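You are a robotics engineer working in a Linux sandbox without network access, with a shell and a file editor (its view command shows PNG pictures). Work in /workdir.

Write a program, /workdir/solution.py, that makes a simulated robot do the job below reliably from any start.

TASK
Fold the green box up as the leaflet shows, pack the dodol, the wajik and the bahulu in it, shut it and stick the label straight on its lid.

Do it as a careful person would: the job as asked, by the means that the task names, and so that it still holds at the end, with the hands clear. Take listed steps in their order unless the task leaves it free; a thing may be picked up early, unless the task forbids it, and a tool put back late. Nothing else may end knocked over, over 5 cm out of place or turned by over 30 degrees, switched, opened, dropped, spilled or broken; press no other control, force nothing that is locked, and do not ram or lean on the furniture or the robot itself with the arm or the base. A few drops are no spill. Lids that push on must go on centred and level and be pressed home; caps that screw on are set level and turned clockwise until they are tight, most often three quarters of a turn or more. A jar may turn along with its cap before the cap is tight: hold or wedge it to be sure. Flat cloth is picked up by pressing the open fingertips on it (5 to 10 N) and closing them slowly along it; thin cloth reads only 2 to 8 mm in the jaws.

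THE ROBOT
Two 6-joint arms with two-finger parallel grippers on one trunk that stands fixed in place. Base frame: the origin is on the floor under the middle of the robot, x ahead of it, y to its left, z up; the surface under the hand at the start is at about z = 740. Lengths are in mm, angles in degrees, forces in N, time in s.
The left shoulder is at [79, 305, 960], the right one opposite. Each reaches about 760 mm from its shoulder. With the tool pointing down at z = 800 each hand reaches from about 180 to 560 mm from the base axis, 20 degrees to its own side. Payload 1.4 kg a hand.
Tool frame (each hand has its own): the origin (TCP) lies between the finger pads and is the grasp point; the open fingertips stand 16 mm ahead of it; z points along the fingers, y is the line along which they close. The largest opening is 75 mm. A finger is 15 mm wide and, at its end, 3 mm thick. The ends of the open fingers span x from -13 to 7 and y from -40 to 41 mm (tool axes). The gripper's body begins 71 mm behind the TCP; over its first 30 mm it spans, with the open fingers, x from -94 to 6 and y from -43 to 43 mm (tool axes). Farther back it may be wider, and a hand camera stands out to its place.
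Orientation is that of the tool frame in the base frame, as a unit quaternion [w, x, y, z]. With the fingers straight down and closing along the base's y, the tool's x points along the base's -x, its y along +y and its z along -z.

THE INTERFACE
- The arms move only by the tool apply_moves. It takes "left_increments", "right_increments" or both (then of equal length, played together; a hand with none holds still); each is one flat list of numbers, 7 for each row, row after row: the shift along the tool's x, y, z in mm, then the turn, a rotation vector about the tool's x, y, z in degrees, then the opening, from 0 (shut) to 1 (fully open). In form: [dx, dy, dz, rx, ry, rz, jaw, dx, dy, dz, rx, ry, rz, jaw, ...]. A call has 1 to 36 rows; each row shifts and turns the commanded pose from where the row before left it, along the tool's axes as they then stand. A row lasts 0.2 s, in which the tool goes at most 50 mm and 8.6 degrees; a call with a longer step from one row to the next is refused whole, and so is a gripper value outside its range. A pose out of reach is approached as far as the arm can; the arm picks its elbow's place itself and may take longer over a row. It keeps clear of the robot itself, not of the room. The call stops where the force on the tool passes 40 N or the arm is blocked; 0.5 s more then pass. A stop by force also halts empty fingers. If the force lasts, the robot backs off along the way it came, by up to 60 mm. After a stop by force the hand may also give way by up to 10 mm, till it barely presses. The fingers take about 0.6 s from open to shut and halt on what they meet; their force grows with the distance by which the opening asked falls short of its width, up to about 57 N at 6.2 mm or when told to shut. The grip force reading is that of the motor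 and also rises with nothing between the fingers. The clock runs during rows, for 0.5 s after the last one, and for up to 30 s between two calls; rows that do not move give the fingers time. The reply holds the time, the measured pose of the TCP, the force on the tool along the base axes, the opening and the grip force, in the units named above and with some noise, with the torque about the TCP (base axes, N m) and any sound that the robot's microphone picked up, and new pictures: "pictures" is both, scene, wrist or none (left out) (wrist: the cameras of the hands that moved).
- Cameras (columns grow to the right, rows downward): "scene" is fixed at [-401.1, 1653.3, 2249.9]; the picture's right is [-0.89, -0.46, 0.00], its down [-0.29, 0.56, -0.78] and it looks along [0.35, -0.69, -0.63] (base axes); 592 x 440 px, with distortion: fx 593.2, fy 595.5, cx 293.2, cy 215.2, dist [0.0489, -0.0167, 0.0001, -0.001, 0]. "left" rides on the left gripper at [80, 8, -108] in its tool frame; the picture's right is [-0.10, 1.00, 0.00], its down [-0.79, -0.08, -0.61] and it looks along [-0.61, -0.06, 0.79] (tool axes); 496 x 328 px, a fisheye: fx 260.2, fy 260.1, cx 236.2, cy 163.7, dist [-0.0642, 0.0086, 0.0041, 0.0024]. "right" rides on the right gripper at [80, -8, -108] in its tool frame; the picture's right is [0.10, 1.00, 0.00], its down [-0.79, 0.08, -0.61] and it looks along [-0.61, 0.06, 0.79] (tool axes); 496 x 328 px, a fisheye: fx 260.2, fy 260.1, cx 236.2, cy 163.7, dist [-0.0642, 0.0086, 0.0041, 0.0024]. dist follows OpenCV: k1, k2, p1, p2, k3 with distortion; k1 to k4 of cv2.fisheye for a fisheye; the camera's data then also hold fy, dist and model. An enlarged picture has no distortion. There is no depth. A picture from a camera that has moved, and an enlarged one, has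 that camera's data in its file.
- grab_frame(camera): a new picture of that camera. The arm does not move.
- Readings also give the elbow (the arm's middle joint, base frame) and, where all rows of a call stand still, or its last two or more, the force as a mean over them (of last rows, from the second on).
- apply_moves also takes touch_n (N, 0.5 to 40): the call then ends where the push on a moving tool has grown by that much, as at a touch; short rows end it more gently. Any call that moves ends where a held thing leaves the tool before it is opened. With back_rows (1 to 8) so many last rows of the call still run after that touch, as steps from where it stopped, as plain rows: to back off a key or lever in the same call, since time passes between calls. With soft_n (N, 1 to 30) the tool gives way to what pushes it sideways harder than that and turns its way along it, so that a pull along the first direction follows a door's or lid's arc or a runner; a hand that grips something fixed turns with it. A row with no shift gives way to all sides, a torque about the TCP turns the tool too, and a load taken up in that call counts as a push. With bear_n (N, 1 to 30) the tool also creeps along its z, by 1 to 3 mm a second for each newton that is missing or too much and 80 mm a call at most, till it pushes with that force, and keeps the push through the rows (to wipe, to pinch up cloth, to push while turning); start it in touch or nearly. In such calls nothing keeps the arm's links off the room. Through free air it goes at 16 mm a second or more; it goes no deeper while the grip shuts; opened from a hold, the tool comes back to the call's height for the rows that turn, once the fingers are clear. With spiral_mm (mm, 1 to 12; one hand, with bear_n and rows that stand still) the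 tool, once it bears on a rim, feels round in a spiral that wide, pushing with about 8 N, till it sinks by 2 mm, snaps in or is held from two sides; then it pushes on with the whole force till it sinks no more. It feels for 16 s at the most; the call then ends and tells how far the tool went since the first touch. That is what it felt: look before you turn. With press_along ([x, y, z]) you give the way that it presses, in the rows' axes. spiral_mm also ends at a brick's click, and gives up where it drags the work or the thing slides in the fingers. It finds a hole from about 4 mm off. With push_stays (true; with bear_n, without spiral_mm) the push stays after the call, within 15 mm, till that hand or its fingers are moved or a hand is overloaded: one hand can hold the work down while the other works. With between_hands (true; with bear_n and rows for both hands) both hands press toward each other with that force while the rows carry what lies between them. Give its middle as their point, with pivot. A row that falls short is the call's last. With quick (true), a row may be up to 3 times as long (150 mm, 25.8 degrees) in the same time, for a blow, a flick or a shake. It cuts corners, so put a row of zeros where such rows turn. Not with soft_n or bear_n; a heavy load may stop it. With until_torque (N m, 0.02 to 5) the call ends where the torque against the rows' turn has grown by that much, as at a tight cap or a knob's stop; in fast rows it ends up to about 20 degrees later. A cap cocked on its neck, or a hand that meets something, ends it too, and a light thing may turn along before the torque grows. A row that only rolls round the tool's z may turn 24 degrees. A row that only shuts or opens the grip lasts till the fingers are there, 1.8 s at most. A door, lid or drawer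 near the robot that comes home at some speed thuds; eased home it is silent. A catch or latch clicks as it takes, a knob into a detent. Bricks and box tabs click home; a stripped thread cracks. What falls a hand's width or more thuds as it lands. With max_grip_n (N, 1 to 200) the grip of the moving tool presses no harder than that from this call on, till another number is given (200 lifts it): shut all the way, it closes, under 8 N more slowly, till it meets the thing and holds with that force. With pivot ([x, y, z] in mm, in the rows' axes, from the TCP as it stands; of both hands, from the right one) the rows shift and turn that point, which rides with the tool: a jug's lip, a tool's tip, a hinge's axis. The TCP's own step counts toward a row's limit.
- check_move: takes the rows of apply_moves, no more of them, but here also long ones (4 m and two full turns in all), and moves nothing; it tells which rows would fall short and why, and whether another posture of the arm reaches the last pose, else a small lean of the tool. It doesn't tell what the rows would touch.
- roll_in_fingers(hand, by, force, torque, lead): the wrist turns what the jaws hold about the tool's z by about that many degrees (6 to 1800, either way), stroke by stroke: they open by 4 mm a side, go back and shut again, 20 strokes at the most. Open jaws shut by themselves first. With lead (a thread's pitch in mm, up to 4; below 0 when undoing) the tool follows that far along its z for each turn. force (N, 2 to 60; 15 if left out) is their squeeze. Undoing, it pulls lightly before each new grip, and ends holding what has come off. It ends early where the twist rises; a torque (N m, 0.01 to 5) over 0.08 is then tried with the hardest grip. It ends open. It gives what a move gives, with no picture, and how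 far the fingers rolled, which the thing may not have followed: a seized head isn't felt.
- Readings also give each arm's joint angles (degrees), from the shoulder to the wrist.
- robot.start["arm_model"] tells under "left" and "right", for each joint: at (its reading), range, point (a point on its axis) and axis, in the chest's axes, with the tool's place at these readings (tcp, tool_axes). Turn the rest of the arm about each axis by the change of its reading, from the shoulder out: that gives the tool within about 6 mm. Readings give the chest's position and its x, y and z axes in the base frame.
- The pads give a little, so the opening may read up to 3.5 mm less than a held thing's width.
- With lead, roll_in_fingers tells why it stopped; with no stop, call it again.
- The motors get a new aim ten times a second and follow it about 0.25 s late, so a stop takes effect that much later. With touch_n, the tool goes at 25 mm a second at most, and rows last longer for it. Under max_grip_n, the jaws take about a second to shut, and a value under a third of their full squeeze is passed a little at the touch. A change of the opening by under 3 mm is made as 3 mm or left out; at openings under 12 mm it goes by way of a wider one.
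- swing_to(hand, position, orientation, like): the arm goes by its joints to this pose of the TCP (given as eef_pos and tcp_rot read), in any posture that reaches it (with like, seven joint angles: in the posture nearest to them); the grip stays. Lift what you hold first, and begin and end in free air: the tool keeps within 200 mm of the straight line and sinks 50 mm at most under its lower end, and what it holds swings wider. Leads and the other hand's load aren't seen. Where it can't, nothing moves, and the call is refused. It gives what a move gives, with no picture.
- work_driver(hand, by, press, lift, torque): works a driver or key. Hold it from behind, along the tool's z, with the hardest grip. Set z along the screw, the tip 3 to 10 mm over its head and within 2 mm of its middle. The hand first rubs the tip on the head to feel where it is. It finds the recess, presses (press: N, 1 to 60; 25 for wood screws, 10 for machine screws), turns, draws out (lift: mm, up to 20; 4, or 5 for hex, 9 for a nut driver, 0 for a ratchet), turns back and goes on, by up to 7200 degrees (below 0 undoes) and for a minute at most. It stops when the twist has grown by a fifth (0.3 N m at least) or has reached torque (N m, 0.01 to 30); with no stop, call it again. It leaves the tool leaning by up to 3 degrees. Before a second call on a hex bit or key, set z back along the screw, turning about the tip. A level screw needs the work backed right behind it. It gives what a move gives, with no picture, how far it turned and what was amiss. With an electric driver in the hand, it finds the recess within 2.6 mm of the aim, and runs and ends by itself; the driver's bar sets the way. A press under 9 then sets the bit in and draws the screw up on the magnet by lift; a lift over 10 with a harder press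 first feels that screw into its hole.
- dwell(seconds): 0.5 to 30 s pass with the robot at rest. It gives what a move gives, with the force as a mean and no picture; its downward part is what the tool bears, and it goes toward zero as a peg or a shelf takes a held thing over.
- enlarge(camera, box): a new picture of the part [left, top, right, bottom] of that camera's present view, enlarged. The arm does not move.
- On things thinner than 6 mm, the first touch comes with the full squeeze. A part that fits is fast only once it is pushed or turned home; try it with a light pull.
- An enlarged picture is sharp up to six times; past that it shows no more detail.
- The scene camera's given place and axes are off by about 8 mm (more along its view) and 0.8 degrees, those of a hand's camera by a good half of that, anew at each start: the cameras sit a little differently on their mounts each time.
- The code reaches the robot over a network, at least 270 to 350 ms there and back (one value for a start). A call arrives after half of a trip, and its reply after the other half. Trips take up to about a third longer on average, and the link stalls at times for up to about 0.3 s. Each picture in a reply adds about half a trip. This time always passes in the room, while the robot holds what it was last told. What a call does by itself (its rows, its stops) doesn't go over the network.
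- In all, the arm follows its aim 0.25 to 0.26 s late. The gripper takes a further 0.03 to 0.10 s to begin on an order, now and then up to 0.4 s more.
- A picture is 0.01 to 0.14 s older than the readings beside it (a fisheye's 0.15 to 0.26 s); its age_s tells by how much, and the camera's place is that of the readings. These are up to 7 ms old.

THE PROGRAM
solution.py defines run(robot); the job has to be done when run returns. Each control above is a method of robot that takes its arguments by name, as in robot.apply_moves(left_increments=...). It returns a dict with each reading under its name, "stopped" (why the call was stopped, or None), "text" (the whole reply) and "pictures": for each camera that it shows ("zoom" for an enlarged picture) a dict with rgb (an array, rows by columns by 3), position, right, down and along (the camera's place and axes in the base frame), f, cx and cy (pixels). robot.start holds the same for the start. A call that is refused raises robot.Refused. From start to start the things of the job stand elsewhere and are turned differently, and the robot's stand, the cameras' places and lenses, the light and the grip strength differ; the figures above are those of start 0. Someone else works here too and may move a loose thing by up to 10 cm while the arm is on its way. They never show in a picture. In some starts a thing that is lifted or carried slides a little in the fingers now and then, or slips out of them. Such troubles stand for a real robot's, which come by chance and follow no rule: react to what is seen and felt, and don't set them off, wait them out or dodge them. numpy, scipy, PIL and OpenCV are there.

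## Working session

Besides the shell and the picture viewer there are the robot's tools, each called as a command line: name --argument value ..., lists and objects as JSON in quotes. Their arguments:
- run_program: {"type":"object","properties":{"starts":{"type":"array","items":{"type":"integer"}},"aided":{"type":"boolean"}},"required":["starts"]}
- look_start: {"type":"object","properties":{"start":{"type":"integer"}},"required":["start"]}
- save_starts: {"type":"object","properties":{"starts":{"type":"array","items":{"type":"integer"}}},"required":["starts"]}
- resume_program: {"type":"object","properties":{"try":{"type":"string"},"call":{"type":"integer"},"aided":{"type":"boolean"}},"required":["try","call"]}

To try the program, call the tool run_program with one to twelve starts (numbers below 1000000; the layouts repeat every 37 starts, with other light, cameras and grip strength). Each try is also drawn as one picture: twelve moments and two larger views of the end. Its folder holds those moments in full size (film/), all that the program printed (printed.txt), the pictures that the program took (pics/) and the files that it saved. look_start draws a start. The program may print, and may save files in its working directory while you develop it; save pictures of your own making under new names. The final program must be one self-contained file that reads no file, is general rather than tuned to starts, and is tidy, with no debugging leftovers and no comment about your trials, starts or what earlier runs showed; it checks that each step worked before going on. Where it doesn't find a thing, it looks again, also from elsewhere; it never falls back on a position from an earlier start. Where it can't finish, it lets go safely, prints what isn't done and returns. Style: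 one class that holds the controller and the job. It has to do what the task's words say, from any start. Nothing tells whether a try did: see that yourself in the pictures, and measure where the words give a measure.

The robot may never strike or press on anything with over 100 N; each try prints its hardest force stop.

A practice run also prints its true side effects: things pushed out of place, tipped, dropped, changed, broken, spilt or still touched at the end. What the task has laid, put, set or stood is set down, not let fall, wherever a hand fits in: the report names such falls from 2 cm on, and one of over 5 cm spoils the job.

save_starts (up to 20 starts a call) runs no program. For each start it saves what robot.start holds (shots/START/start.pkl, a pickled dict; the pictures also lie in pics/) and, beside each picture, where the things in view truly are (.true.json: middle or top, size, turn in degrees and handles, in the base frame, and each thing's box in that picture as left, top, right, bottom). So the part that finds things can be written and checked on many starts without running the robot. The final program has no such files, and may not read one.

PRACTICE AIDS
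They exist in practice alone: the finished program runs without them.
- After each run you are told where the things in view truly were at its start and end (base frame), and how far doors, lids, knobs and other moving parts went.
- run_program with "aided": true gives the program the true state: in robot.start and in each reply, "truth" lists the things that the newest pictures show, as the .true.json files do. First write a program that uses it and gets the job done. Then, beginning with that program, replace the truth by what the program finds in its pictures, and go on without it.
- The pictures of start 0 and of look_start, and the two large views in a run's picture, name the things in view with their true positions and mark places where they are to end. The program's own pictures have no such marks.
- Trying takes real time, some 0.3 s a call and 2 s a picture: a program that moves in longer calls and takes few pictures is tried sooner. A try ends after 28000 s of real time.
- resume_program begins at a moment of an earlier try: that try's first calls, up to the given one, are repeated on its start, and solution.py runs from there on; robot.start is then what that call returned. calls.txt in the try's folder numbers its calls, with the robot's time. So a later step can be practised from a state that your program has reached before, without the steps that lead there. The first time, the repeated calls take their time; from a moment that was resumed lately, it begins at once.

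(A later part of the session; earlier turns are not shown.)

```bash
cd /workdir; cat > /tmp/e.py <<'EOF'
from ed import edit
edit('sim/par.py', ("= 190, .5", "= 230, .5"), ("    s.rest = r; return r", "    r = np.minimum(r, a + 38); s.rest = r; return r"),
     ("FEEDER_OFF =", "MU_PAD = float(os.environ.get('MU', MU_PAD))\nFEEDER_OFF ="))
edit('sim/sim.py', ('range="{LIMITS[0]} {LIMITS[1]}"', 'range="{-2 if name == "lid" else LIMITS[0]} {178 if name == "tuck" else LIMITS[1]}"'))
pres = """pre = dict(inner=40, top=8); pre2 = dict(pre, front=82); pre3 = dict(pre2, tuck=22); pre4 = dict(pre3, back=63, tuck=28); pre5 = dict(pre4, back=85); pre6 = dict(pre5, front_ear=70, back_ear=70)
pre7 = dict(pre6, outer=90, top=90, inner=90, front=88, back=88, front_ear=90, back_ear=90); pre8 = dict(pre7, wing=86); pre9 = dict(pre8, tuck=52)
"""
edit('sim/tr.py', (("pre = dict(", "def fresh"), pres))
edit('sim/go.py', (("pre = dict(", "if len(sys.argv) > 2"), pres))

edit('10_arm.py', ("""            solved[h] = q, self.torques(a, q, efforts[:, :3], efforts[:, 3:6]) + self.chain(a, q)[2][..., 2] * efforts[:, 6:] / 1000
""", """            tips, _, axes = self.chain(a, q)
            pushes = self.torques(a, q, efforts[:, :3], efforts[:, 3:6]) + axes[..., 2] * efforts[:, 6:] / 1000
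            lag = norm((self.chain(a, q + pushes * (SOFTNESS + GIVE))[0] - tips)[:, :3, 3])
            solved[h] = q, pushes * LONGEST_LAG / np.maximum(lag, LONGEST_LAG)[:, None]
"""))
edit('01_const.py', ("# What is learnt", "# How far the fingertips may be told beyond what they press on before the robot takes the arm for blocked.\nLONGEST_LAG = 98.0\n# What is learnt"))
edit('20_vision.py', ('range(-75 if name == "lid" else -45, 115, 3)', 'range(-3 if name == "lid" else -45, 115, 3)'))
edit('15_room.py', ("""np.r_[panel.outline.min(0), 0], np.r_[panel.outline.max(0), 2 * HALF_CARD])
""", """np.r_[panel.outline.min(0), 0] + 18 * Y * ("wing" in name),
                           np.r_[panel.outline.max(0), 2 * HALF_CARD])
"""))
edit('30_plan.py', (("    def recover(", "    # ------"), '''    def recover(self, snag):
        """Lets go after a step that went wrong and draws both hands back."""
        print("trying again:", snag)
        for h in HANDS * 2:
            a = self.arms[h]
            with suppress(Snag):
                if not a.load:
                    self.move({h: to(force=0 * Z, jaw=max(self.width(h), 30), rows=3)}, max_grip_n=200)
                    self.resync(h)
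        for h in sorted(HANDS, key=lambda h: -self.arms[h].goal[2, 3]):
            a, other = self.arms[h], self.stance(OTHER[h])
            if a.load or (self.gap(self.stance(h)[1], self.box_slabs()) > 25 and a.goal[2, 3] > TABLE + 50):
                continue
            aside = unit((a.goal - self.arms[OTHER[h]].goal)[:3, 3] * (1, 1, 0))
            ways = np.array([a.goal @ shift(0, 0, -50), shift(0, 0, 45) @ a.goal @ shift(0, 0, -30), shift(0, 0, 60) @ a.goal,
                             shift(aside * 25 + Z * 55) @ a.goal])
            q, spare = self.motor_angles(h, ways)
            body = self.body(h, q, a.jaw)
            spare = np.min([spare, self.apart(body, other), self.room(body), 0 * spare], 0)
            with suppress(Snag):
                self.move({h: ways[spare.argmax()]}, 12)
        self.touched = True

'''), ("for h in HANDS * 2:\n            a = self.arms[h]\n            with suppress(Snag):\n                if not a.load:", "for h in HANDS:\n            with suppress(Snag):\n                if not self.arms[h].load:"))

edit('40_fold.py',
 ('''        steps = []
        for name, (_, spots) in FLAPS.items():
            parent = self.folded()[self.panels[name].line[-2 - ("inner" in name)]]
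            if self.flap_angle(name) > 30 and parent[2, 2] > cos(12):
                for angle in (90, 70) if self.flap_angle(name) < 70 else (90,):
                    ways, grip, costs = self.pinch_ways(name, spots, (0, 17, -17, 32, -32), angle)
                    steps.append(self.step("slide by " + name, self.slide, costs, self.kin(name), above=ways[:1], pinch=ways[1:],
                                           leave=self.letting_go(name, grip, self.flap_at(name, angle))))
                    steps[-1].after = self.flap_at(name, self.set_by(self.flap_angle(name), angle, 8))
''', '''        names = [h + " inner" for h in HANDS if self.angles[h + " outer"] < 12] + ["front"]
        names = [name for name in names if self.flap_angle(name) > 30] or ["tuck"] * (self.angles["tuck"] > 13)
        steps = []
        for name in names:
            for angle in (55, 65) if name == "tuck" else (90, 70) if self.flap_angle(name) < 70 else (90,):
                ways, grip, costs = self.pinch_ways(name, FLAPS[name][1], (0, 17, -17, 32, -32), angle)
                steps.append(self.step("slide by " + name, self.slide, costs, self.kin(name), above=ways[:1], pinch=ways[1:],
                                       leave=self.letting_go(name, grip, self.flap_at(name, angle))))
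                steps[-1].after = self.flap_at(name, self.set_by(self.flap_angle(name), angle, 8))
'''),
 ("y, flip, lean = choices((0, 24, -24), (1, -1)", "y, flip, lean = choices((0, -14, -28), (1, -1)"),
 ("    def push(self, job):", '''    def back_step(self, meet):
        """Shut fingers push the back wall over from behind. Until they meet it at an angle, the hand brushes the lid along."""
        panel, rest, peak = self.panels["back"], self.angles["back"], 146
        turns, tilts = uprights((14, 26, 38))
        k, spot = choices(range(len(turns)), (0, 32, -32, 64, -64))
        points = panel.hinge * Y + 48 * Y + X * spot[:, None]
        after, meet = self.set_by(rest, peak, WALL_TIME), max(meet, rest)

        def at(a, share):
            angles = {"back": a, "lid": self.angles["lid"] + max(a - 115, 0) / 6}
            force = self.folded(angles)["back"][:3, 2] * self.moment("back", peak) * share / 48
            return to(self.against("back", angles, turns[k], points)[0], jaw=0, angles=angles, force=force)

        first = at(meet, 0)["goal"]
        balls, radii = self.hand_balls("left", first, 0), self.radii[:len(self.hand)]
        behind = np.minimum(balls[..., 2] / np.tan(np.radians(rest)), 168 * cos(rest) + 58 * max(cos(rest + self.angles["tuck"]), 0))
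        clear = shift(np.outer((FLOOR_Y + behind + (radii + 14) / sin(rest) - balls[..., 1]).max(1), Y)) @ first
        above = to(shift(0, 45 * cos(rest), 45) @ clear, jaw=0, force=0 * Z)
        step = self.step(
            "push back", self.push, tilts[k] / 8 + abs(spot) / 16, ("back", "lid"), True, above=[above],
            over=[to(clear)] + [at(a, (a - 55) / (peak - 55)) for a in np.linspace(meet, peak, 5)],
            leave=[at(a, (a - after) / (peak - after)) for a in np.linspace(peak, meet, 3)[1:]]
            + [to(clear, force=0 * Z, angles={}), dict(above, angles={})])
        step.holds, step.after, step.disturbs = dict(over=WALL_TIME), {"back": after}, ["lid", *self.ears("back")]
        return step

    def push(self, job):'''),
 (("    def tuck_step(", "    def bend_by_pinch"), '''    def lift_step(self, slope, peak):
        """A hand takes the tuck and draws lid and back wall up by it, like one taut strut."""
        back, lid = self.angles["back"], self.angles["lid"]
        slope = max(slope, back + lid + self.angles["tuck"] - 10)
        ways, grip, costs = self.pinch_ways("tuck", (0, 28, -28, 52, -52), (0, 14, -14, 28, -28), slope - back - lid, 34, True)

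        def at(a, pull):
            angles = {"back": a, "lid": lid + (a - back) / 11 * (pull > 1)}
            angles["tuck"] = np.interp(a, (back, back + 45, 125), (slope, slope + 18, 136)) - a - angles["lid"]
            frame = self.folded(angles)["lid"][:3, :3]
            force = frame @ (0, pull * min(a / 60, 1), self.moment("back", a) / 200 * (pull > 1) + 0.2)
            return to(self.folded(angles)["tuck"] @ grip, jaw=0, angles=angles, force=force)

        rest = self.set_by(back, peak)
        leave = [at(a, 1) for a in np.linspace(peak, rest + 8, 4)[1:]]
        step = self.step("lift the lid", self.bend_by_pinch, costs, ("tuck",), True, above=ways[:1], pinch=ways[1:],
                         over=[at(a, 2.5) for a in np.linspace(back, peak, 10)[1:]],
                         leave=leave + self.letting_go("tuck", grip, leave[-1]["angles"]))
        step.holds, step.after, step.disturbs = dict(over=0), {"back": rest - 12}, ["lid", "tuck", *self.ears("back")]
        return step

'''),
 ("spot, flip, lean, tilt = choices((0, 12, -12, 24, -24), (1, -1), (0, 12, -12, 24, -24), (25, 15))",
  "spot, flip, lean, tilt = choices((0, 9, 18), (1, -1), (0, 14, -14, 24, -24, 34, -34), (25, 15))\n        spot = -spot * panel.axis[1]"),
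 ("ways, grip, costs = self.pinch_ways(name, (0, 22, -22), (0, 15, -15, 30, -30))", "ways, grip, costs = self.pinch_ways(name, (0, 22, -22), (0, 15, -15, 28, -28, 40, -40))"),
 ("((0, 70, peak), (1, 70, 105), (1.5, 60, 95), (7, 90, peak), (8, 84, 95))]", "((0, 56, peak), (0.5, 56, 95), (2, 66, peak), (2.5, 66, 100), (9, 84, 95))]"),
 (("    def folding_steps(", "    def advance("), '''    def folding_steps(self):
        """The steps that can come next, each with its rank. There are none once the tray stands."""
        a, steps = self.angles, []
        flat = [side for side in HANDS if a[side + " outer"] < 20]
        if a["back"] < 13:
            steps = [step for side in flat for step in self.flap_steps(side + " inner", 35, 115)] + self.flap_steps("tuck", 13)
            steps += self.flap_steps("front", 78, 142, WALL_TIME)
        if len(flat) == 2:
            if not steps and a["back"] < 32:
                steps = [(rank, self.lift_step, *args) for rank, *args in ((0, 56, 120), (1, 56, 108), (2, 66, 120), (3, 66, 108))]
            if not steps and a["back"] < 78:
                steps = [(0, self.back_step, 104), (3, self.back_step, 117)]
            steps = steps or self.flap_steps("front", 76, 142, WALL_TIME)
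        steps = steps or [(rank, self.push_step, name, peak, 8) for name in a for rank, peak in ((0, 130), (1, 116))
                          if "ear" in name and a[name] < 57 and name.split()[0] in flat]
        steps = steps or [(rank, self.roll_step, side, deep) for side in HANDS for rank, deep in ((0, 48), (1, 36))
                          if a[side + " outer"] > 40 and self.flap_angle(side + " inner") < 170]
        steps = steps or [(0, self.raise_step, side, slope) for side in HANDS for slope in (120, 100) if a[side + " outer"] <= 40]
        return [(rank, make(*args)) for rank, make, *args in steps]

'''))
edit('dry.py', ("s.angles.update({k:90 for k in s.angles if 'ear' in k and k.split()[0] in list(after)[0]},front=88,back=88)", "s.angles.update({k:90 for k in s.angles if 'ear' in k and k.split()[0] in list(after)[0]},front=88,back=87)"),
  ("            s.angles.update(after)\n", "            s.angles.update(after)\n            if s.log[-1]=='liftlid': s.angles['tuck']=28\n"))
EOF
python3 /tmp/e.py; ./mk.sh x2; time ./dr.sh "[9,22,2,3]" - dodol
```

```text
Still running in the background as job /tmp/bash_jobs.1000/a35bdbab6519 (pid 11262).Traceback (most recent call last):
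  File "/tmp/e.py", line 143, in <module>
    edit('dry.py', ("s.angles.update({k:90 for k in s.angles if 'ear' in k and k.split()[0] in list(after)[0]},front=88,back=88)", "s.angles.update({k:90 for k in s.angles if 'ear' in k and k.split()[0] in list(after)[0]},front=88,back=87)"),
    ~~~~^^^^^^^^^^^^^^^^^^^^^^^^^^^^^^^^^^^^^^^^^^^^^^^^^^^^^^^^^^^^^^^^^^^^^^^^^^^^^^^^^^^^^^^^^^^^^^^^^^^^^^^^^^^^^^^^^^^^^^^^^^^^^^^^^^^^^^^^^^^^^^^^^^^^^^^^^^^^^^^^^^^^^^^^^^^^^^^^^^^^^^^^^^^^^^^^^^^^^^^^^^^^^^^^^^^^^^^^^^^^^^^^^^^^^^^^^^
      ("            s.angles.update(after)\n", "            s.angles.update(after)\n            if s.log[-1]=='liftlid': s.angles['tuck']=28\n"))
      ^^^^^^^^^^^^^^^^^^^^^^^^^^^^^^^^^^^^^^^^^^^^^^^^^^^^^^^^^^^^^^^^^^^^^^^^^^^^^^^^^^^^^^^^^^^^^^^^^^^^^^^^^^^^^^^^^^^^^^^^^^^^^^^^^^^^^^^^^^^
  File "/workdir/ed.py", line 2, in edit
    f='/workdir/'+(f if '/' in f else 'src/'+f); s=open(f).read()
                                                   ~~~~^^^
FileNotFoundError: [Errno 2] No such file or directory: '/workdir/src/dry.py'
```

```bash
cd /workdir; kill -- -$(cat /tmp/bash_jobs.1000/a35bdbab6519/pid); cat v/dry.txt | cut -c1-700; python3 - <<'EOF'
from ed import edit
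edit('./dry.py', ("front=88,back=88)", "front=88,back=87)"),
  ("            s.angles.update(after)\n", "            s.angles.update(after)\n            if s.log[-1]=='liftlid': s.angles['tuck']=28\n"),
  ("    def recover(s, e): s.log", "    def recover(s, e):\n        if sum(x[0]=='!' for x in s.log)>3: raise RuntimeError('stuck')\n        s.log"),
  ("s.ok=False; Packer.recover(s,e)", "s.ok=False; Packer.recover(s,e)"),
  ("    except Exception: p.log.append(traceback.format_exc()[-400:])", "    except RuntimeError: p.log.append(str({k:round(v) for k,v in p.angles.items() if v})+str(p.box_places[-1]))\n    except Exception: p.log.append(traceback.format_exc()[-400:])"))
EOF
sed -i 's/xargs -P2 -I{} python3/xargs -P2 -I{} timeout ${T:-240} python3/' dr.sh
```

```text
9 [311.  24. -86.] edge 144 | 76 steps 1 slides 712s cpu 326 |  Lli Fli Lri Fri Lt >308,19,-107 Lf Ff Ff !is ... not done: the box is not folded
```

```bash
cd /workdir; cat > feas.py <<'EOF'
"""feas.py state 'step expr' [quick]: where a step can be done"""
import sys, builtins; args = sys.argv[1:]; sys.argv = sys.argv[:1]
exec(open('/workdir/dry.py').read().split("if __name__")[0]); P = builtins.print
exec(''.join(l for l in open('/workdir/sim/tr.py') if l.startswith('pre')))
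def state(p, angles):
    for name, v in angles.items():
        name = name.replace('_', ' ')
        for m in [name] if name in p.angles else ['left ' + name, 'right ' + name]: p.angles[m] = v
def fmap(p, step, xs=(300, 380, 460), ys=(0, 120), yaws=range(-180, 180, 30)):
    t = time.time(); P(step.title, 'free variants', {h: int((step.gaps[h] > 0).sum()) for h in HANDS}, 'of', len(step.goals), 'best gap %.0f' % step.gaps['left'].max(), 'holders', len(p.holders(step).goals) if step.held else '')
    P('   x    y ', *['%4d' % w for w in yaws])
    for x in xs:
        for y in ys:
            row = []
            for w in yaws:
                j = p.arrange(step, planar(x, y, w)); row.append('%s%3d' % (j.hand[0], j.cost) if j else '   -' if any(p.variants(step, h, planar(x, y, w), 0, 12) for h in HANDS) else '   .')
            P('%4d %4d ' % (x, y), *row)
    P('cpu %.0f' % (time.time() - t))
if __name__ == '__main__':
    p = load(9); p.obstacles = {}; state(p, eval(args[0]))
    for e in args[1:]: fmap(p, eval(e))
EOF
timeout 200 python3 feas.py pre3 'p.lift_step(56,120)' 'p.lift_step(66,108)' & timeout 200 python3 feas.py 'dict(pre4,back=51)' 'p.back_step(104)' 'p.back_step(117)' > v/b.txt; wait; cat v/b.txt
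```

```text
lift the lid free variants {'left': 50, 'right': 50} of 50 best gap 34 holders 0
   x    y  -180 -150 -120  -90  -60  -30    0   30   60   90  120  150
 300    0     .    -    .    .    .    -    .    .    .    .    .    .
 300  120     .    .    .    .    .    -    .    .    .    .    .    .
 380    0     .    -    .    .    .    -    .    .    .    .    .    .
 380  120     .    .    .    .    .    -    .    .    .    .    .    .
 460    0     .    -    .    .    .    -    .    .    .    .    .    .
 460  120     .    .    .    .    .    .    .    .    .    .    .    .
cpu 2
lift the lid free variants {'left': 50, 'right': 50} of 50 best gap 34 holders 0
   x    y  -180 -150 -120  -90  -60  -30    0   30   60   90  120  150
 300    0     .    -    -    .    -    -    .    .    .    .    .    .
 300  120     .    .    -    .    .    -    -    .    .    .    .    .
 380    0     .    -    .    .    .    -    .    .    .    .    .    .
 380  120     .    .    .    .    .    -    -    .    .    .    .    .
 460    0     .    -    .    .    .    -    .    .    .    .    .    .
 460  120     .    .    .    .    .    .    -    .    .    .    .    -
cpu 3
push back free variants {'left': 154, 'right': 154} of 1000 best gap 23 holders 0
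   x    y  -180 -150 -120  -90  -60  -30    0   30   60   90  120  150
 300    0     -    -    -    .    -    -    -    -    .    .    .    -
 300  120     -    -    -    .    -    -    -    -    .    .    .    -
 380    0     -    -    .    .    .    -    -    -    .    .    .    -
 380  120     -    -    .    .    .    -    -    -    .    .    .    -
 460    0     -    -    .    .    .    -    -    -    -    -    -    -
 460  120     -    -    .    .    .    -    -    -    -    -    -    -
cpu 4
push back free variants {'left': 312, 'right': 312} of 1000 best gap 31 holders 0
   x    y  -180 -150 -120  -90  -60  -30    0   30   60   90  120  150
 300    0     -    -    -    .    -    -    -    -    .    .    .    -
 300  120     -    -    -    .    -    -    -    -    .    .    .    -
 380    0     -    -    -    .    -    -    -    -    .    .    .    -
 380  120     -    -    -    .    -    -    -    -    .    .    .    -
 460    0     -    -    .    .    .    -    -    -    -    -    -    -
 460  120     -    -    .    .    .    -    -    -    -    -    -    -
cpu 5
```

```bash
cd /workdir; python3 - <<'EOF'
from ed import edit
edit('30_plan.py', ("for x in (-135, -115, -80, -45, -15, 15, 45, 80, 115, 135) for y in (-40, -18, 18, 40)]", "for x in (-152, -120, -80, -45, -15, 15, 45, 80, 120, 152) for y in (-38, -14, 14, 38)]"),
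 ("for tilt in (14, 28) for way in range(0, 360, 45)]", "for tilt in (14, 27, 39) for way in range(0, 360, 45)]"))
for f in ('sim/tr.py','sim/go.py'):
    edit(f, ("pre = dict(inner=40, top=8); pre2 = dict(pre, front=82)", "pre2 = dict(front=82)"), ("pre7 = dict(pre6, outer", "pre6b = dict(pre6, inner=38, top=8); pre7 = dict(pre6, outer"))
EOF
timeout 200 python3 feas.py pre3 'p.lift_step(56,120)' 'p.lift_step(66,108)' & timeout 200 python3 feas.py 'dict(pre4,back=51)' 'p.back_step(104)' 'p.back_step(117)' > v/b.txt; wait; cat v/b.txt
```

```text
lift the lid free variants {'left': 50, 'right': 50} of 50 best gap 34 holders 274
   x    y  -180 -150 -120  -90  -60  -30    0   30   60   90  120  150
 300    0     . r-49    .    .    . l-37    .    .    .    .    .    .
 300  120     .    .    .    .    . l-53    .    .    .    .    .    .
 380    0     . r-46    .    .    . l-46    .    .    .    .    .    .
 380  120     .    .    .    .    . l-45    .    .    .    .    .    .
 460    0     .    -    .    .    .    -    .    .    .    .    .    .
 460  120     .    .    .    .    .    .    .    .    .    .    .    .
cpu 3
lift the lid free variants {'left': 50, 'right': 50} of 50 best gap 34 holders 292
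   x    y  -180 -150 -120  -90  -60  -30    0   30   60   90  120  150
 300    0     . r-56 r-52    . l-59 l-63    .    .    .    .    .    .
 300  120     .    . r-39    .    . l-57    -    .    .    .    .    .
 380    0     . r-52    .    .    . l-52    .    .    .    .    .    .
 380  120     .    .    .    .    . l-56    -    .    .    .    .    .
 460    0     . r-61    .    .    . l-57    .    .    .    .    .    .
 460  120     .    .    .    .    .    .    -    .    .    .    .    -
cpu 4
push back free variants {'left': 154, 'right': 154} of 1000 best gap 23 holders 254
   x    y  -180 -150 -120  -90  -60  -30    0   30   60   90  120  150
 300    0     - r-63 r-63    . l-58 l-59    -    -    .    .    .    -
 300  120  r-55 r-63 r-58    . l-55 l-55    -    -    .    .    .    -
 380    0     - r-54    .    .    . l-57    -    -    .    .    .    -
 380  120     - r-55    .    .    . l-55    -    -    .    .    .    -
 460    0  r-52 r-56    .    .    . l-57 l-53 l-49 r-55 l-55 r-57 r-56
 460  120  r-53 r-56    .    .    . l-52 l-53 l-58 l-52 l-53 r-58 r-58
cpu 7
push back free variants {'left': 312, 'right': 312} of 1000 best gap 31 holders 284
   x    y  -180 -150 -120  -90  -60  -30    0   30   60   90  120  150
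 300    0     - r-62 r-60    . l-62 l-65 l-52    -    .    .    .    -
 300  120  r-57 r-61 r-55    . l-63 l-59    -    -    .    .    .    -
 380    0     - r-57 r-50    . l-52 l-57    -    -    .    .    .    -
 380  120     - r-57 r-50    . l-52 l-56    -    -    .    .    . r-49
 460    0  r-54 r-56    .    .    . l-56 l-54 l-52 l-59 r-53 r-59 r-57
 460  120  r-53 r-58    .    .    . l-49 l-53 l-60 l-57 r-53 l-58 r-56
cpu 8
```

```bash
cd /workdir; python3 - <<'EOF'
from ed import edit
edit('40_fold.py', ("def lift_step(self, slope, peak):", "def lift_step(self, slope, peak, last):"), ("(back, back + 45, 125), (slope, slope + 18, 136))", "(back, back + 45, peak), (slope, slope + 14, last))"),
 ('(0, 28, -28, 52, -52), (0, 14, -14, 28, -28), slope - back', '(0, 28, -28, 52, -52), (0, 14, -14, 28, -28, 40, -40), slope - back'))
EOF
timeout 200 python3 feas.py pre3 'p.lift_step(56,120,112)' 'p.lift_step(62,112,100)' & timeout 200 python3 feas.py 'pre5' 'p.push_step("left back ear",120,8)' 'p.push_step("left front ear",120,8)' > v/b.txt; wait; cat v/b.txt;  timeout 200 python3 feas.py pre6 'p.lever_step("left inner",48)' & timeout 200 python3 feas.py 'dict(pre6,inner=20,top=1)' 'p.fold_step("left inner",100,0,56)' > v/b.txt; wait; cat v/b.txt;  timeout 200 python3 feas.py pre6b 'p.raise_step("left",120)' 'p.raise_step("left",100)' & timeout 200 python3 feas.py 'dict(pre6,left_inner=38,left_top=8,left_outer=50)' 'p.roll_step("left",48)' > v/b.txt; wait; cat v/b.txt
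```

```text
lift the lid free variants {'left': 66, 'right': 66} of 70 best gap 34 holders 274
   x    y  -180 -150 -120  -90  -60  -30    0   30   60   90  120  150
 300    0     . r-53 r-42    . l-42 l-53    .    .    .    .    .    .
 300  120     . r-49 r-45    .    . l-56    -    .    .    .    .    .
 380    0     - r-51    .    .    . l-51    -    .    .    .    .    .
 380  120     . r-43    .    .    . l-50    -    .    .    .    .    .
 460    0     . r-43    .    .    . l-45    .    .    .    .    .    .
 460  120     .    -    .    .    .    - l-44    .    .    .    .    -
cpu 5
lift the lid free variants {'left': 66, 'right': 66} of 70 best gap 34 holders 391
   x    y  -180 -150 -120  -90  -60  -30    0   30   60   90  120  150
 300    0  r-52 r-65 r-60    . l-54 l-60 l-52    .    .    .    .    .
 300  120     . r-60 r-57    . l-45 l-61    -    .    .    .    .    .
 380    0     - r-58    .    .    . l-55    -    .    .    .    .    .
 380  120     . r-53    .    .    . l-52    -    .    .    .    .    .
 460    0  r-42 r-53    .    .    . l-57 l-42    .    .    .    .    .
 460  120     . r-51    .    .    .    - l-55 l-38    .    .    .    -
cpu 7
push left back ear free variants {'left': 10, 'right': 9} of 400 best gap 5 holders 1108
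   x    y  -180 -150 -120  -90  -60  -30    0   30   60   90  120  150
 300    0     .    - l-53 l-47    .    .    .    .    . r-54 r-60 r-48
 300  120     .    - l-53 l-54    .    .    .    .    .    . r-51    .
 380    0     .    . l-54 l-61 l-55    .    .    .    . r-54 r-60    .
 380  120     .    . l-57 l-58    .    .    .    .    . r-46 r-60    .
 460    0     .    .    . l-54 l-61 l-48 l-44    .    . r-62    .    .
 460  120     .    .    . l-55 l-56    .    - r-45    - r-62    .    .
cpu 5
push left front ear free variants {'left': 138, 'right': 135} of 400 best gap 28 holders 999
   x    y  -180 -150 -120  -90  -60  -30    0   30   60   90  120  150
 300    0     -    - l-60 l-44    .    .    . r-61 r-67 r-68 r-68    -
 300  120     -    - l-67 l-40    .    .    . r-61 r-67 r-68 r-66    -
 380    0     - l-68 l-67 l-67 l-50    . r-60 r-65 r-68 r-70 r-67    -
 380  120  l-59 l-70 l-68 l-66 l-50 l-39 r-60 r-67 r-68 r-68 r-52 l-60
 460    0  l-56 l-66 l-67 l-68 l-68 l-63    - r-50 r-66 r-71    .    .
 460  120  l-60 l-66 l-68 l-66 l-61 l-39    - r-67 r-67 r-66    . l-46
cpu 18
lever left inner free variants {'left': 0, 'right': 0} of 6 best gap -14 holders 
   x    y  -180 -150 -120  -90  -60  -30    0   30   60   90  120  150
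 300    0     .    .    .    .    .    .    .    .    .    .    .    .
 300  120     .    .    .    .    .    .    .    .    .    .    .    .
 380    0     .    .    .    .    .    .    .    .    .    .    .    .
 380  120     .    .    .    .    .    .    .    .    .    .    .    .
 460    0     .    .    .    .    .    .    .    .    .    .    .    .
 460  120     .    .    .    .    .    .    .    .    .    .    .    .
cpu 0
fold left inner from 56 to 100 free variants {'left': 5, 'right': 5} of 14 best gap 26 holders 
   x    y  -180 -150 -120  -90  -60  -30    0   30   60   90  120  150
 300    0     . l-20 l-22    .    .    .    .    .    . r-25    .    .
 300  120     . l-20 l-22    .    .    .    .    .    . r-25    .    .
 380    0     .    . l-22 l-15    .    .    .    . r-19 r-25    .    .
 380  120     .    . l-22 l-22    .    .    .    . r-19    .    .    .
 460    0     .    . l-22 l-20    .    .    .    . r-25    .    .    .
 460  120     .    . l-20 l-22    .    .    .    . r-24    .    .    .
cpu 1
raise left free variants {'left': 8, 'right': 8} of 42 best gap 19 holders 327
   x    y  -180 -150 -120  -90  -60  -30    0   30   60   90  120  150
 300    0     -    - l-50    .    .    .    .    .    .    .    .    .
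 300  120     -    -    -    .    .    .    .    .    .    .    .    -
 380    0     -    -    - l-70    .    .    . r-61    .    .    .    .
 380  120     -    -    -    -    .    .    . r-51    .    .    .    .
 460    0     . l-68    - l-70 l-68    -    -    .    .    .    .    .
 460  120     .    -    -    -    -    -    -    .    .    .    .    .
cpu 5
raise left free variants {'left': 14, 'right': 14} of 42 best gap 19 holders 352
   x    y  -180 -150 -120  -90  -60  -30    0   30   60   90  120  150
 300    0     -    -    -    -    .    .    .    . r-64 r-68 r-64 r-45
 300  120     -    -    -    .    .    .    .    . r-64 r-68 r-64    -
 380    0  l-57 l-64 l-64 l-63 l-56    .    . r-52 r-68 r-68 r-68    .
 380  120     - l-64 l-64 l-64    .    .    . r-63 r-62    -    .    .
 460    0     . l-62 l-64 l-63 l-66 l-59 l-51    - r-65 r-66    .    .
 460  120     . l-62 l-64 l-64 l-64 l-61    - r-58    -    .    .    .
cpu 7
roll left free variants {'left': 8, 'right': 8} of 84 best gap 15 holders 656
   x    y  -180 -150 -120  -90  -60  -30    0   30   60   90  120  150
 300    0     .    - l-63    .    .    .    .    .    .    .    .    .
 300  120     .    -    -    .    .    .    .    . r-50    .    .    .
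 380    0     . l-63 l-66 l-67    .    .    .    .    .    .    .    .
 380  120     . l-61 l-66 l-67    .    .    .    . r-58    .    .    .
 460    0     .    . l-67 l-67 l-70 l-53    - r-56    .    .    .    .
 460  120     .    . l-67 l-67 l-63 l-59    - r-54    .    .    .    .
cpu 5
```

```bash
cd /workdir; timeout 200 python3 feas.py 'dict(pre3,inner=20)' 'p.lift_step(56,120,112)' 'state(p,dict(inner=30,top=3)) or p.lift_step(56,114,106)' & timeout 200 python3 feas.py 'dict(pre4,back=51,inner=20)' 'p.back_step(104)' 'state(p,dict(inner=30,top=3)) or p.back_step(104)' > v/b.txt; wait; cat v/b.txt
```

```text
lift the lid free variants {'left': 66, 'right': 66} of 70 best gap 34 holders 79
   x    y  -180 -150 -120  -90  -60  -30    0   30   60   90  120  150
 300    0     . r-51 r-44    . l-44 l-51    .    .    .    .    .    .
 300  120     . r-48 r-43    .    . l-56    -    .    .    .    .    .
 380    0     - r-46    .    .    . l-46    -    .    .    .    .    .
 380  120     . r-41    .    .    . l-50    -    .    .    .    .    .
 460    0     . r-47    .    .    . l-47    .    .    .    .    .    .
 460  120     .    -    .    .    .    - l-41    .    .    .    .    -
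cpu 4
lift the lid free variants {'left': 66, 'right': 66} of 70 best gap 34 holders 124
   x    y  -180 -150 -120  -90  -60  -30    0   30   60   90  120  150
 300    0     - r-51 r-47    . l-47 l-51    -    .    .    .    .    .
 300  120     . r-49 r-47    .    . l-56    -    .    .    .    .    .
 380    0     - r-52    .    .    . l-52    -    .    .    .    .    .
 380  120     . r-47    .    .    . l-52    -    .    .    .    .    .
 460    0     - r-41    .    .    . l-41    -    .    .    .    .    .
 460  120     . r-37    .    .    .    - l-45    .    .    .    .    -
cpu 5
push back free variants {'left': 154, 'right': 154} of 1000 best gap 23 holders 50
   x    y  -180 -150 -120  -90  -60  -30    0   30   60   90  120  150
 300    0     - r-50 r-54    . l-54 l-50    -    -    .    .    .    -
 300  120     - r-53 r-48    . l-53    -    -    -    .    .    .    -
 380    0     - r-48    .    .    .    -    -    -    .    .    .    -
 380  120     - r-48    .    .    .    -    -    -    .    .    .    -
 460    0  r-50    -    .    .    .    - l-50 l-49 l-53 r-47 r-53 r-52
 460  120  r-51    -    .    .    . l-42 l-48 l-56 l-49 l-48 r-53 r-53
cpu 5
push back free variants {'left': 154, 'right': 154} of 1000 best gap 23 holders 50
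   x    y  -180 -150 -120  -90  -60  -30    0   30   60   90  120  150
 300    0     - r-50 r-53    . l-53 l-49    -    -    .    .    .    -
 300  120     - r-53 r-48    . l-52    -    -    -    .    .    .    -
 380    0     - r-47    .    .    .    -    -    -    .    .    .    -
 380  120     - r-48    .    .    .    -    -    -    .    .    .    -
 460    0  r-50    -    .    .    .    - l-48 l-50 l-53 r-46 r-53 r-51
 460  120  r-51    -    .    .    . l-41 l-50 l-55 l-49 l-46 r-53 r-53
cpu 5
```

```bash
cd /workdir; python3 - <<'EOF'
from ed import edit
edit('40_fold.py',
 (('        names = [h + " inner" for h in HANDS if self.angles[h + " outer"] < 12]', '        return steps + [self.wall_handle'), '''        steps, flat = [], self.angles["back"] < 70
        for name, cost in (("front", 0), *((h + " inner", 12 * flat) for h in HANDS), ("tuck", 24)):
            rest = self.flap_angle(name)
            if rest < 13 or self.folded()[self.panels[name].line[-2 - ("inner" in name)]][2, 2] < cos(12):
                continue
            for angle in (56, 64) if rest < 30 or cost else (90, 70) if rest < 70 else (90,):
                ways, grip, costs = self.pinch_ways(name, FLAPS[name][1], (0, 17, -17, 32, -32), angle)
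                steps.append(self.step("slide by " + name, self.slide, costs + cost + 14 * (rest < 30), self.kin(name), above=ways[:1],
                                       pinch=ways[1:], leave=self.letting_go(name, grip, self.flap_at(name, angle))))
                steps[-1].after = self.flap_at(name, self.set_by(rest, angle, 6))
'''),
 (("    def folding_steps(", "    def advance("), '''    def side_steps(self, side):
        """The steps, each with its rank, that bring a side wall on once its ears are in."""
        if self.angles[side + " outer"] > 40:
            return [(0, self.roll_step, side, 48), (1, self.roll_step, side, 36)] * (self.flap_angle(side + " inner") < 170)
        return self.flap_steps(side + " inner", 35, 112) or [(0, self.raise_step, side, slope) for slope in (120, 100)]

    def folding_steps(self):
        """The steps that can come next, each with its rank. There are none once the tray stands."""
        a, steps = self.angles, []
        flat = [side for side in HANDS if a[side + " outer"] < 20]
        if a["back"] < 13:
            steps = [step for name in ("left inner", "right inner", "tuck") for step in self.flap_steps(name, 13)]
            steps += self.flap_steps("front", 78, 142, WALL_TIME)
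        if len(flat) == 2:
            if not steps and a["back"] < 32:
                steps = [(0, self.lift_step, 56, 120, 116), (1, self.lift_step, 56, 113, 104), (3, self.lift_step, 64, 113, 104)]
            if not steps and a["back"] < 78:
                steps = [(0, self.back_step, 104), (3, self.back_step, 117)]
            steps = steps or self.flap_steps("front", 76, 142, WALL_TIME)
        steps = steps or [(rank, self.push_step, name, peak, 8) for name in a for rank, peak in ((0, 130), (1, 116))
                          if "ear" in name and a[name] < 57 and name.split()[0] in flat]
        begun = [side for side in HANDS if 35 < self.flap_angle(side + " inner") < 170 and side not in flat]
        steps = steps or [step for side in begun or HANDS for step in self.side_steps(side)]
        return [(rank, make(*args)) for rank, make, *args in steps]

'''))
EOF
./mk.sh x2; time T=200 ./dr.sh "[9,22,2,3]" - dodol
```

```text
                 ~~~~~~~~~~~~~~^^^^^^^^^^^^^^^
                 ~~~~~~~~~~~~~~^^^^^^^^^^^^^^^
                 ~~~~~~~~~~~~~~^^^^^^^^^^^^^^^
    s.skip=None; Packer.persist(s, lack, f, n)
    s.skip=None; Packer.persist(s, lack, f, n)
    s.skip=None; Packer.persist(s, lack, f, n)
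  File "/workdir/dry.py", line 25, in persist
  File "/workdir/dry.py", line 25, in persist
  File "/workdir/dry.py", line 25, in persist
  File "<string>", line 1901, in side_steps
  File "<string>", line 1901, in side_steps
  File "<string>", line 1901, in side_steps
  File "<string>", line 1920, in folding_steps
  File "<string>", line 1920, in folding_steps
  File "<string>", line 1920, in folding_steps
  File "<string>", line 1947, in fold_tray
  File "<string>", line 1947, in fold_tray
  File "<string>", line 1947, in fold_tray
  File "<string>", line 2349, in persist
  File "<string>", line 2349, in persist
  File "<string>", line 2349, in persist
TypeError: can't multiply sequence by non-int of type 'numpy.bool'
TypeError: can't multiply sequence by non-int of type 'numpy.bool'
TypeError: can't multiply sequence by non-int of type 'numpy.bool'
2 [ 368. -205.  -57.] edge 241 | 21 steps 5 slides 543s cpu 99 |  Lli Lf Ff Ff >348,-136,-106 Lri Lt >420,-15,-145 liftlid >400,-22,-146 >404,-30,-140 Pb Plfe Prfe >337,-125,-100 Prbe !is ... {'front': 84, 'back': 86, 'tuck': 28, 'left front ear': 74, 'left inner': 20, 'right front ear': 74, 'right back ear': 74, 'right inner': 20}[ 340. -118.  -96.]
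3 [425. -61.  50.] edge 260 | 22 steps 6 slides 628s cpu 88 |  Lli Lf Ff >416,-4,114 >397,7,144 Lt >442,4,129 Lri !is >379,67,-136 liftlid Pb Plfe Prfe >360,1,-102 Plbe >379,19,-84 Prbe Fri Fli raiseleft ine 2359, in work
9 [311.  24. -86.] edge 144 | 19 steps 4 slides 569s cpu 77 |  Lli Lri >273,24,-109 Lt >284,-6,-125 Lf Ff Ff liftlid Pb >352,14,-91 Plfe Plbe Prfe >331,6,-74 Prbe Fri raiseright ine 2359, in work
22 [305. -53. -88.] edge 224 | 22 steps 5 slides 611s cpu 83 |  Lli Lri >305,-46,-96 Lt >328,-40,-102 Lf Ff Ff >350,-164,-46 liftlid Pb Prfe >331,-141,-86 Plfe Prbe !is !is >347,-56,-101 Plbe Fli raiseleft ine 2359, in work
real	2m56.740s
user	5m34.368s
sys	0m9.645s
```

```bash
cd /workdir; python3 - <<'EOF'
from ed import edit
edit('40_fold.py',
 ('''[(0, self.roll_step, side, 48), (1, self.roll_step, side, 36)] * (self.flap_angle(side + " inner") < 170)''', '''[(rank, self.roll_step, side, deep) for rank, deep in ((0, 48), (1, 36)) if self.flap_angle(side + " inner") < 170]'''),
 ("radius, spots = 38, (86 *", "radius, spots = 40, (82 *"),
 ("turns, tilts = uprights((14, 28, 40))\n        k, spot, follow = choices(range(len(turns)), spots, (0, 0.45) if", "turns, tilts = uprights((14, 28, 40, 50))\n        k, spot, follow = choices(range(len(turns)), spots, (0, 0.4, 0.8) if"))
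EOF
timeout 200 python3 feas.py 'dict(pre5,inner=20)' 'p.push_step("left back ear",130,8)' & timeout 200 python3 feas.py 'dict(pre5,inner=20)' 'p.push_step("left back ear",114,8)' > v/b.txt; wait; cat v/b.txt
```

```text
push left back ear free variants {'left': 21, 'right': 21} of 792 best gap 6 holders 696
   x    y  -180 -150 -120  -90  -60  -30    0   30   60   90  120  150
 300    0     .    - l-46    .    .    .    .    .    .    . r-58 r-55
 300  120     . l-30 l-50 l-53    .    .    .    .    .    . r-52    .
 380    0     .    . l-49 l-53    .    .    .    .    . r-43 r-63    .
 380  120     .    . l-53 l-58    .    .    .    .    . r-43 r-63    .
 460    0     .    .    . l-47 l-61 l-48 l-44    -    . r-63    .    .
 460  120     .    .    . l-48 l-54    .    - r-51 r-50 r-63    .    .
cpu 5
push left back ear free variants {'left': 23, 'right': 23} of 792 best gap 7 holders 709
   x    y  -180 -150 -120  -90  -60  -30    0   30   60   90  120  150
 300    0     .    - l-59    .    .    .    .    .    .    . r-64 r-53
 300  120     .    - l-59 l-55    .    .    .    .    .    . r-56    .
 380    0     .    . l-54 l-59 l-57    .    .    .    . r-60 r-63    .
 380  120     .    . l-56 l-61    .    .    .    .    . r-46 r-63    .
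 460    0     .    .    . l-53 l-64 l-57 l-45    -    . r-64    .    .
 460  120     .    .    . l-51 l-59    .    - r-51 r-57 r-64    .    .
cpu 5
```

```bash
cd /workdir; python3 - <<'EOF'
from ed import edit
edit('40_fold.py',
 ('return to(shift(Z * up - unit(normal * (1, 1, 0.01)) * clear) @ goals, jaw=0, angles={name: a}, force=normal * force / radius)',
  'return to(shift(-unit(normal * (1, 1, 0.01)) * clear) @ goals @ shift(0, 0, -up), jaw=0, angles={name: a}, force=normal * force / radius)'),
 ("[at(rest, 14, 65), at(rest, 14)]", "[at(rest, 18, 55), at(rest, 14)]"))
EOF
cat > /tmp/g.py <<'EOF'
import sys; sys.argv=sys.argv[:1]; exec(open('/workdir/feas.py').read().split("if __name__ == ")[0])
p = load(9); p.obstacles = {}; state(p, dict(pre5,inner=20)); s=p.push_step("left back ear",120,8)
from collections import Counter
G=np.array([[ [p.gap(p.hand_balls('left', s.goals[:,k], s.jaws[:,k]), {n:sl[n]}, s.touch) for n in s.slabs[0]] for k,sl in enumerate(s.slabs)]])[0]
names=list(s.slabs[0]); m=G.min((0,1)); P((m>0).sum(), (m>-5).sum(), (m>-10).sum())
for v in np.argsort(-m)[:60:3]:
    k,n=np.unravel_index(G[:,:,v].argmin(),G.shape[:2]); P(round(m[v]),k,names[n], (s.goals[v,11,:3,2]*10).round(), (s.goals[v,11,:3,0]*10).round(), (s.goals[v,2,:3,2]*10).round())
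EOF
python3 /tmp/g.py
```

```text
25 49 68
9 11 left front ear [ 6. -0. -8.] [ 0. 10. -0.] [ 6. -0. -8.]
6 11 left front ear [ 8. -0. -6.] [ 0. 10. -0.] [ 8. -0. -6.]
4 1 left wing [ 5.  5. -6.] [ 2. -8. -5.] [ 5.  5. -6.]
3 11 left wing [ 5.  5. -8.] [ 7. -7. -0.] [ 7. -1. -7.]
2 11 left front ear [ 5.  5. -6.] [ 7. -7. -0.] [ 5.  5. -6.]
2 11 front [-0.  6. -8.] [10. -0. -0.] [ 7. -1. -7.]
1 11 front [-5.  5. -8.] [ 7.  7. -0.] [ 6.  3. -8.]
0 6 left wing [ 8. -0. -6.] [ 0. 10. -0.] [-0. -8. -6.]
0 11 left front ear [ 5.  5. -8.] [ 9. -1.  5.] [ 5.  5. -8.]
0 6 left wing [ 5.  5. -6.] [ 2. -8. -5.] [ 8. -1. -6.]
-1 8 left wing [ 8. -0. -6.] [-5.  7. -5.] [ 6. -6. -6.]
-1 3 left wing [-0.  5. -9.] [10. -0. -0.] [ 5. -1. -8.]
-1 10 left front ear [-0.  8. -6.] [ 7. -5. -5.] [ 8. -1. -6.]
-2 11 front [ 0.  8. -6.] [-7. -5. -5.] [ 8. -1. -6.]
-3 1 left wing [ 3.  3. -9.] [-7.  7. -0.] [ 5. -0. -8.]
-4 1 left wing [ 8. -0. -6.] [-5.  7. -5.] [ 8. -0. -6.]
-5 13 left wing [ 3.  3. -9.] [-1.  9.  3.] [ 4. -4. -8.]
-6 5 left wing [ 6. -0. -8.] [ 0. 10. -0.] [-0. -7. -7.]
-7 11 left wing [ 6. -0. -8.] [5. 7. 5.] [ 5. -5. -7.]
-7 12 left wing [ 6. -0. -8.] [5. 7. 5.] [ 6. -0. -8.]
```

```bash
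cd /workdir; python3 - <<'EOF'
from ed import edit
edit('40_fold.py', ("(rank, self.push_step, name, peak, 8) for name in a for rank, peak in ((0, 130), (1, 116))", "(rank, self.push_step, name, peak, 10) for name in a for rank, peak in ((0, 126), (1, 112))"))
edit('./dry.py', ("for x in s.log)>3", "for x in s.log)>6"))
EOF
./mk.sh x2; time T=280 ./dr.sh "[2,5,13,17]" - dodol
```

```text
2 [ 368. -205.  -57.] edge 241 | 22 steps 4 slides 503s cpu 157 |  Lli Lf Ff Ff >348,-136,-106 Lri Lt >420,-15,-145 liftlid >400,-22,-146 >404,-30,-140 Pb Plfe Prfe !is ... {'front': 84, 'back': 86, 'tuck': 28, 'left front ear': 72, 'left inner': 20, 'right front ear': 72, 'right inner': 20}[ 399.  -23. -140.]
5 [461.  50. 141.] edge 162 | 20 steps 3 slides 470s cpu 161 |  Lt Lf Ff Lri >316,92,-162 Lli >322,123,-160 liftlid Pb >378,56,-127 Plfe Prfe !is ... {'front': 84, 'back': 86, 'tuck': 28, 'left front ear': 72, 'left inner': 20, 'right front ear': 72, 'right inner': 19}[ 384.   50. -130.]
13 [419.  20. 156.] edge 260 | 22 steps 5 slides 497s cpu 147 |  Lt Lf Ff >381,-7,-130 Lli >420,-27,-132 Lri >450,3,-147 >455,0,-151 liftlid >457,11,-157 Pb Plfe Prfe !is ... {'front': 84, 'back': 86, 'tuck': 28, 'left front ear': 72, 'left inner': 20, 'right front ear': 72, 'right inner': 20}[ 467.   17. -157.]
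17 [524.  63.  72.] edge 250 | 22 steps 3 slides 544s cpu 119 |  Lt >506,76,88 Lri >445,74,90 Lf Lli Ff Ff >469,-14,-7 liftlid Pb Plbe Prfe Plfe !is ... {'front': 84, 'back': 86, 'tuck': 28, 'left front ear': 72, 'left back ear': 72, 'left inner': 19, 'right front ear': 72, 'right top': 1, 'right inner': 33}[475. -10.  -5.]
real	5m5.160s
user	9m35.332s
sys	0m6.299s
```

```bash
cd /workdir; sed -i 's/state(p, dict(pre5,inner=20))/state(p, dict(pre5,inner=20,front_ear=72))/; s/120,8/112,10/' /tmp/g.py; cat >> /tmp/g.py <<'EOF'
for s in p.handles(): P(s.title, {h:int((s.gaps[h]>0).sum()) for h in HANDS}, len(s.goals))
EOF
python3 /tmp/g.py
```

```text
0 11 58
-1 11 left front ear [ 3.  3. -9.] [ 9. -1.  3.] [ 5. -0. -9.]
-3 6 left wing [ 3.  3. -9.] [ 9. -1.  3.] [ 4. -4. -8.]
-4 11 left wing [ 6. -0. -8.] [ 8. -0.  6.] [ 6. -0. -8.]
-5 11 left front ear [ 5.  5. -8.] [ 7. -7. -0.] [ 5.  5. -8.]
-5 11 left wing [-0. -8. -6.] [-0. -6.  8.] [-5. -6. -7.]
-6 11 left wing [ 5. -0. -9.] [ 9. -0.  5.] [ 5. -0. -9.]
-7 11 left front ear [-0.  5. -9.] [10. -0. -0.] [ 4.  3. -9.]
-7 11 left front ear [ 6. -0. -8.] [ 0. 10. -0.] [ 1. -7. -7.]
-7 11 left front ear [ 5.  5. -6.] [ 7. -7. -0.] [ 5.  5. -6.]
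-7 10 left front ear [ 0.  5. -9.] [-10.   0.  -0.] [ 5. -1. -8.]
-7 11 left wing [ 6. -0. -8.] [5. 7. 5.] [ 5. -5. -7.]
-7 10 left front ear [ 6. -0. -8.] [ 0. 10. -0.] [ 6. -0. -8.]
-8 11 left front ear [ 8. -0. -6.] [ 0. 10. -0.] [ 8. -0. -6.]
-8 13 left front ear [ 3.  3. -9.] [-7.  7. -0.] [ 4. -4. -8.]
-8 11 left front ear [ 5.  5. -8.] [ 9. -1.  5.] [ 5.  5. -8.]
-8 11 left front ear [ 3.  3. -9.] [6. 6. 5.] [ 3.  3. -9.]
-9 9 left front ear [ 3.  3. -9.] [-7.  7. -0.] [ 5. -0. -9.]
-9 12 left front ear [-0.  6. -8.] [ 7. -5. -5.] [ 5.  4. -7.]
-10 12 left front ear [-0.  6. -8.] [ 7. -5. -5.] [ 7. -1. -7.]
-10 11 left front ear [ 5.  5. -6.] [-8.  2. -5.] [ 6. -6. -5.]
slide by front {'left': 36, 'right': 36} 40
slide by left inner {'left': 10, 'right': 10} 10
slide by left inner {'left': 10, 'right': 10} 10
slide by right inner {'left': 10, 'right': 10} 10
slide by right inner {'left': 10, 'right': 10} 10
```

```bash
cd /workdir; python3 - <<'EOF'
from ed import edit
edit('40_fold.py', (("        steps = steps or [(rank, self.push_step, name, peak, 10)", "        begun ="), '''        ears = [[f"{side} {end} ear" for end in ("back", "front") if a[f"{side} {end} ear"] < 57] for side in flat]
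        steps = steps or [(rank, self.push_step, names[0], peak, 10) for names in ears if names for rank, peak in ((0, 126), (1, 112))]
'''))
EOF
./mk.sh x2; (T=280 ./dr.sh "[2,5,13,17]" - dodol > v/d1.txt &) ; sleep 1; echo started
```

```text
started
```

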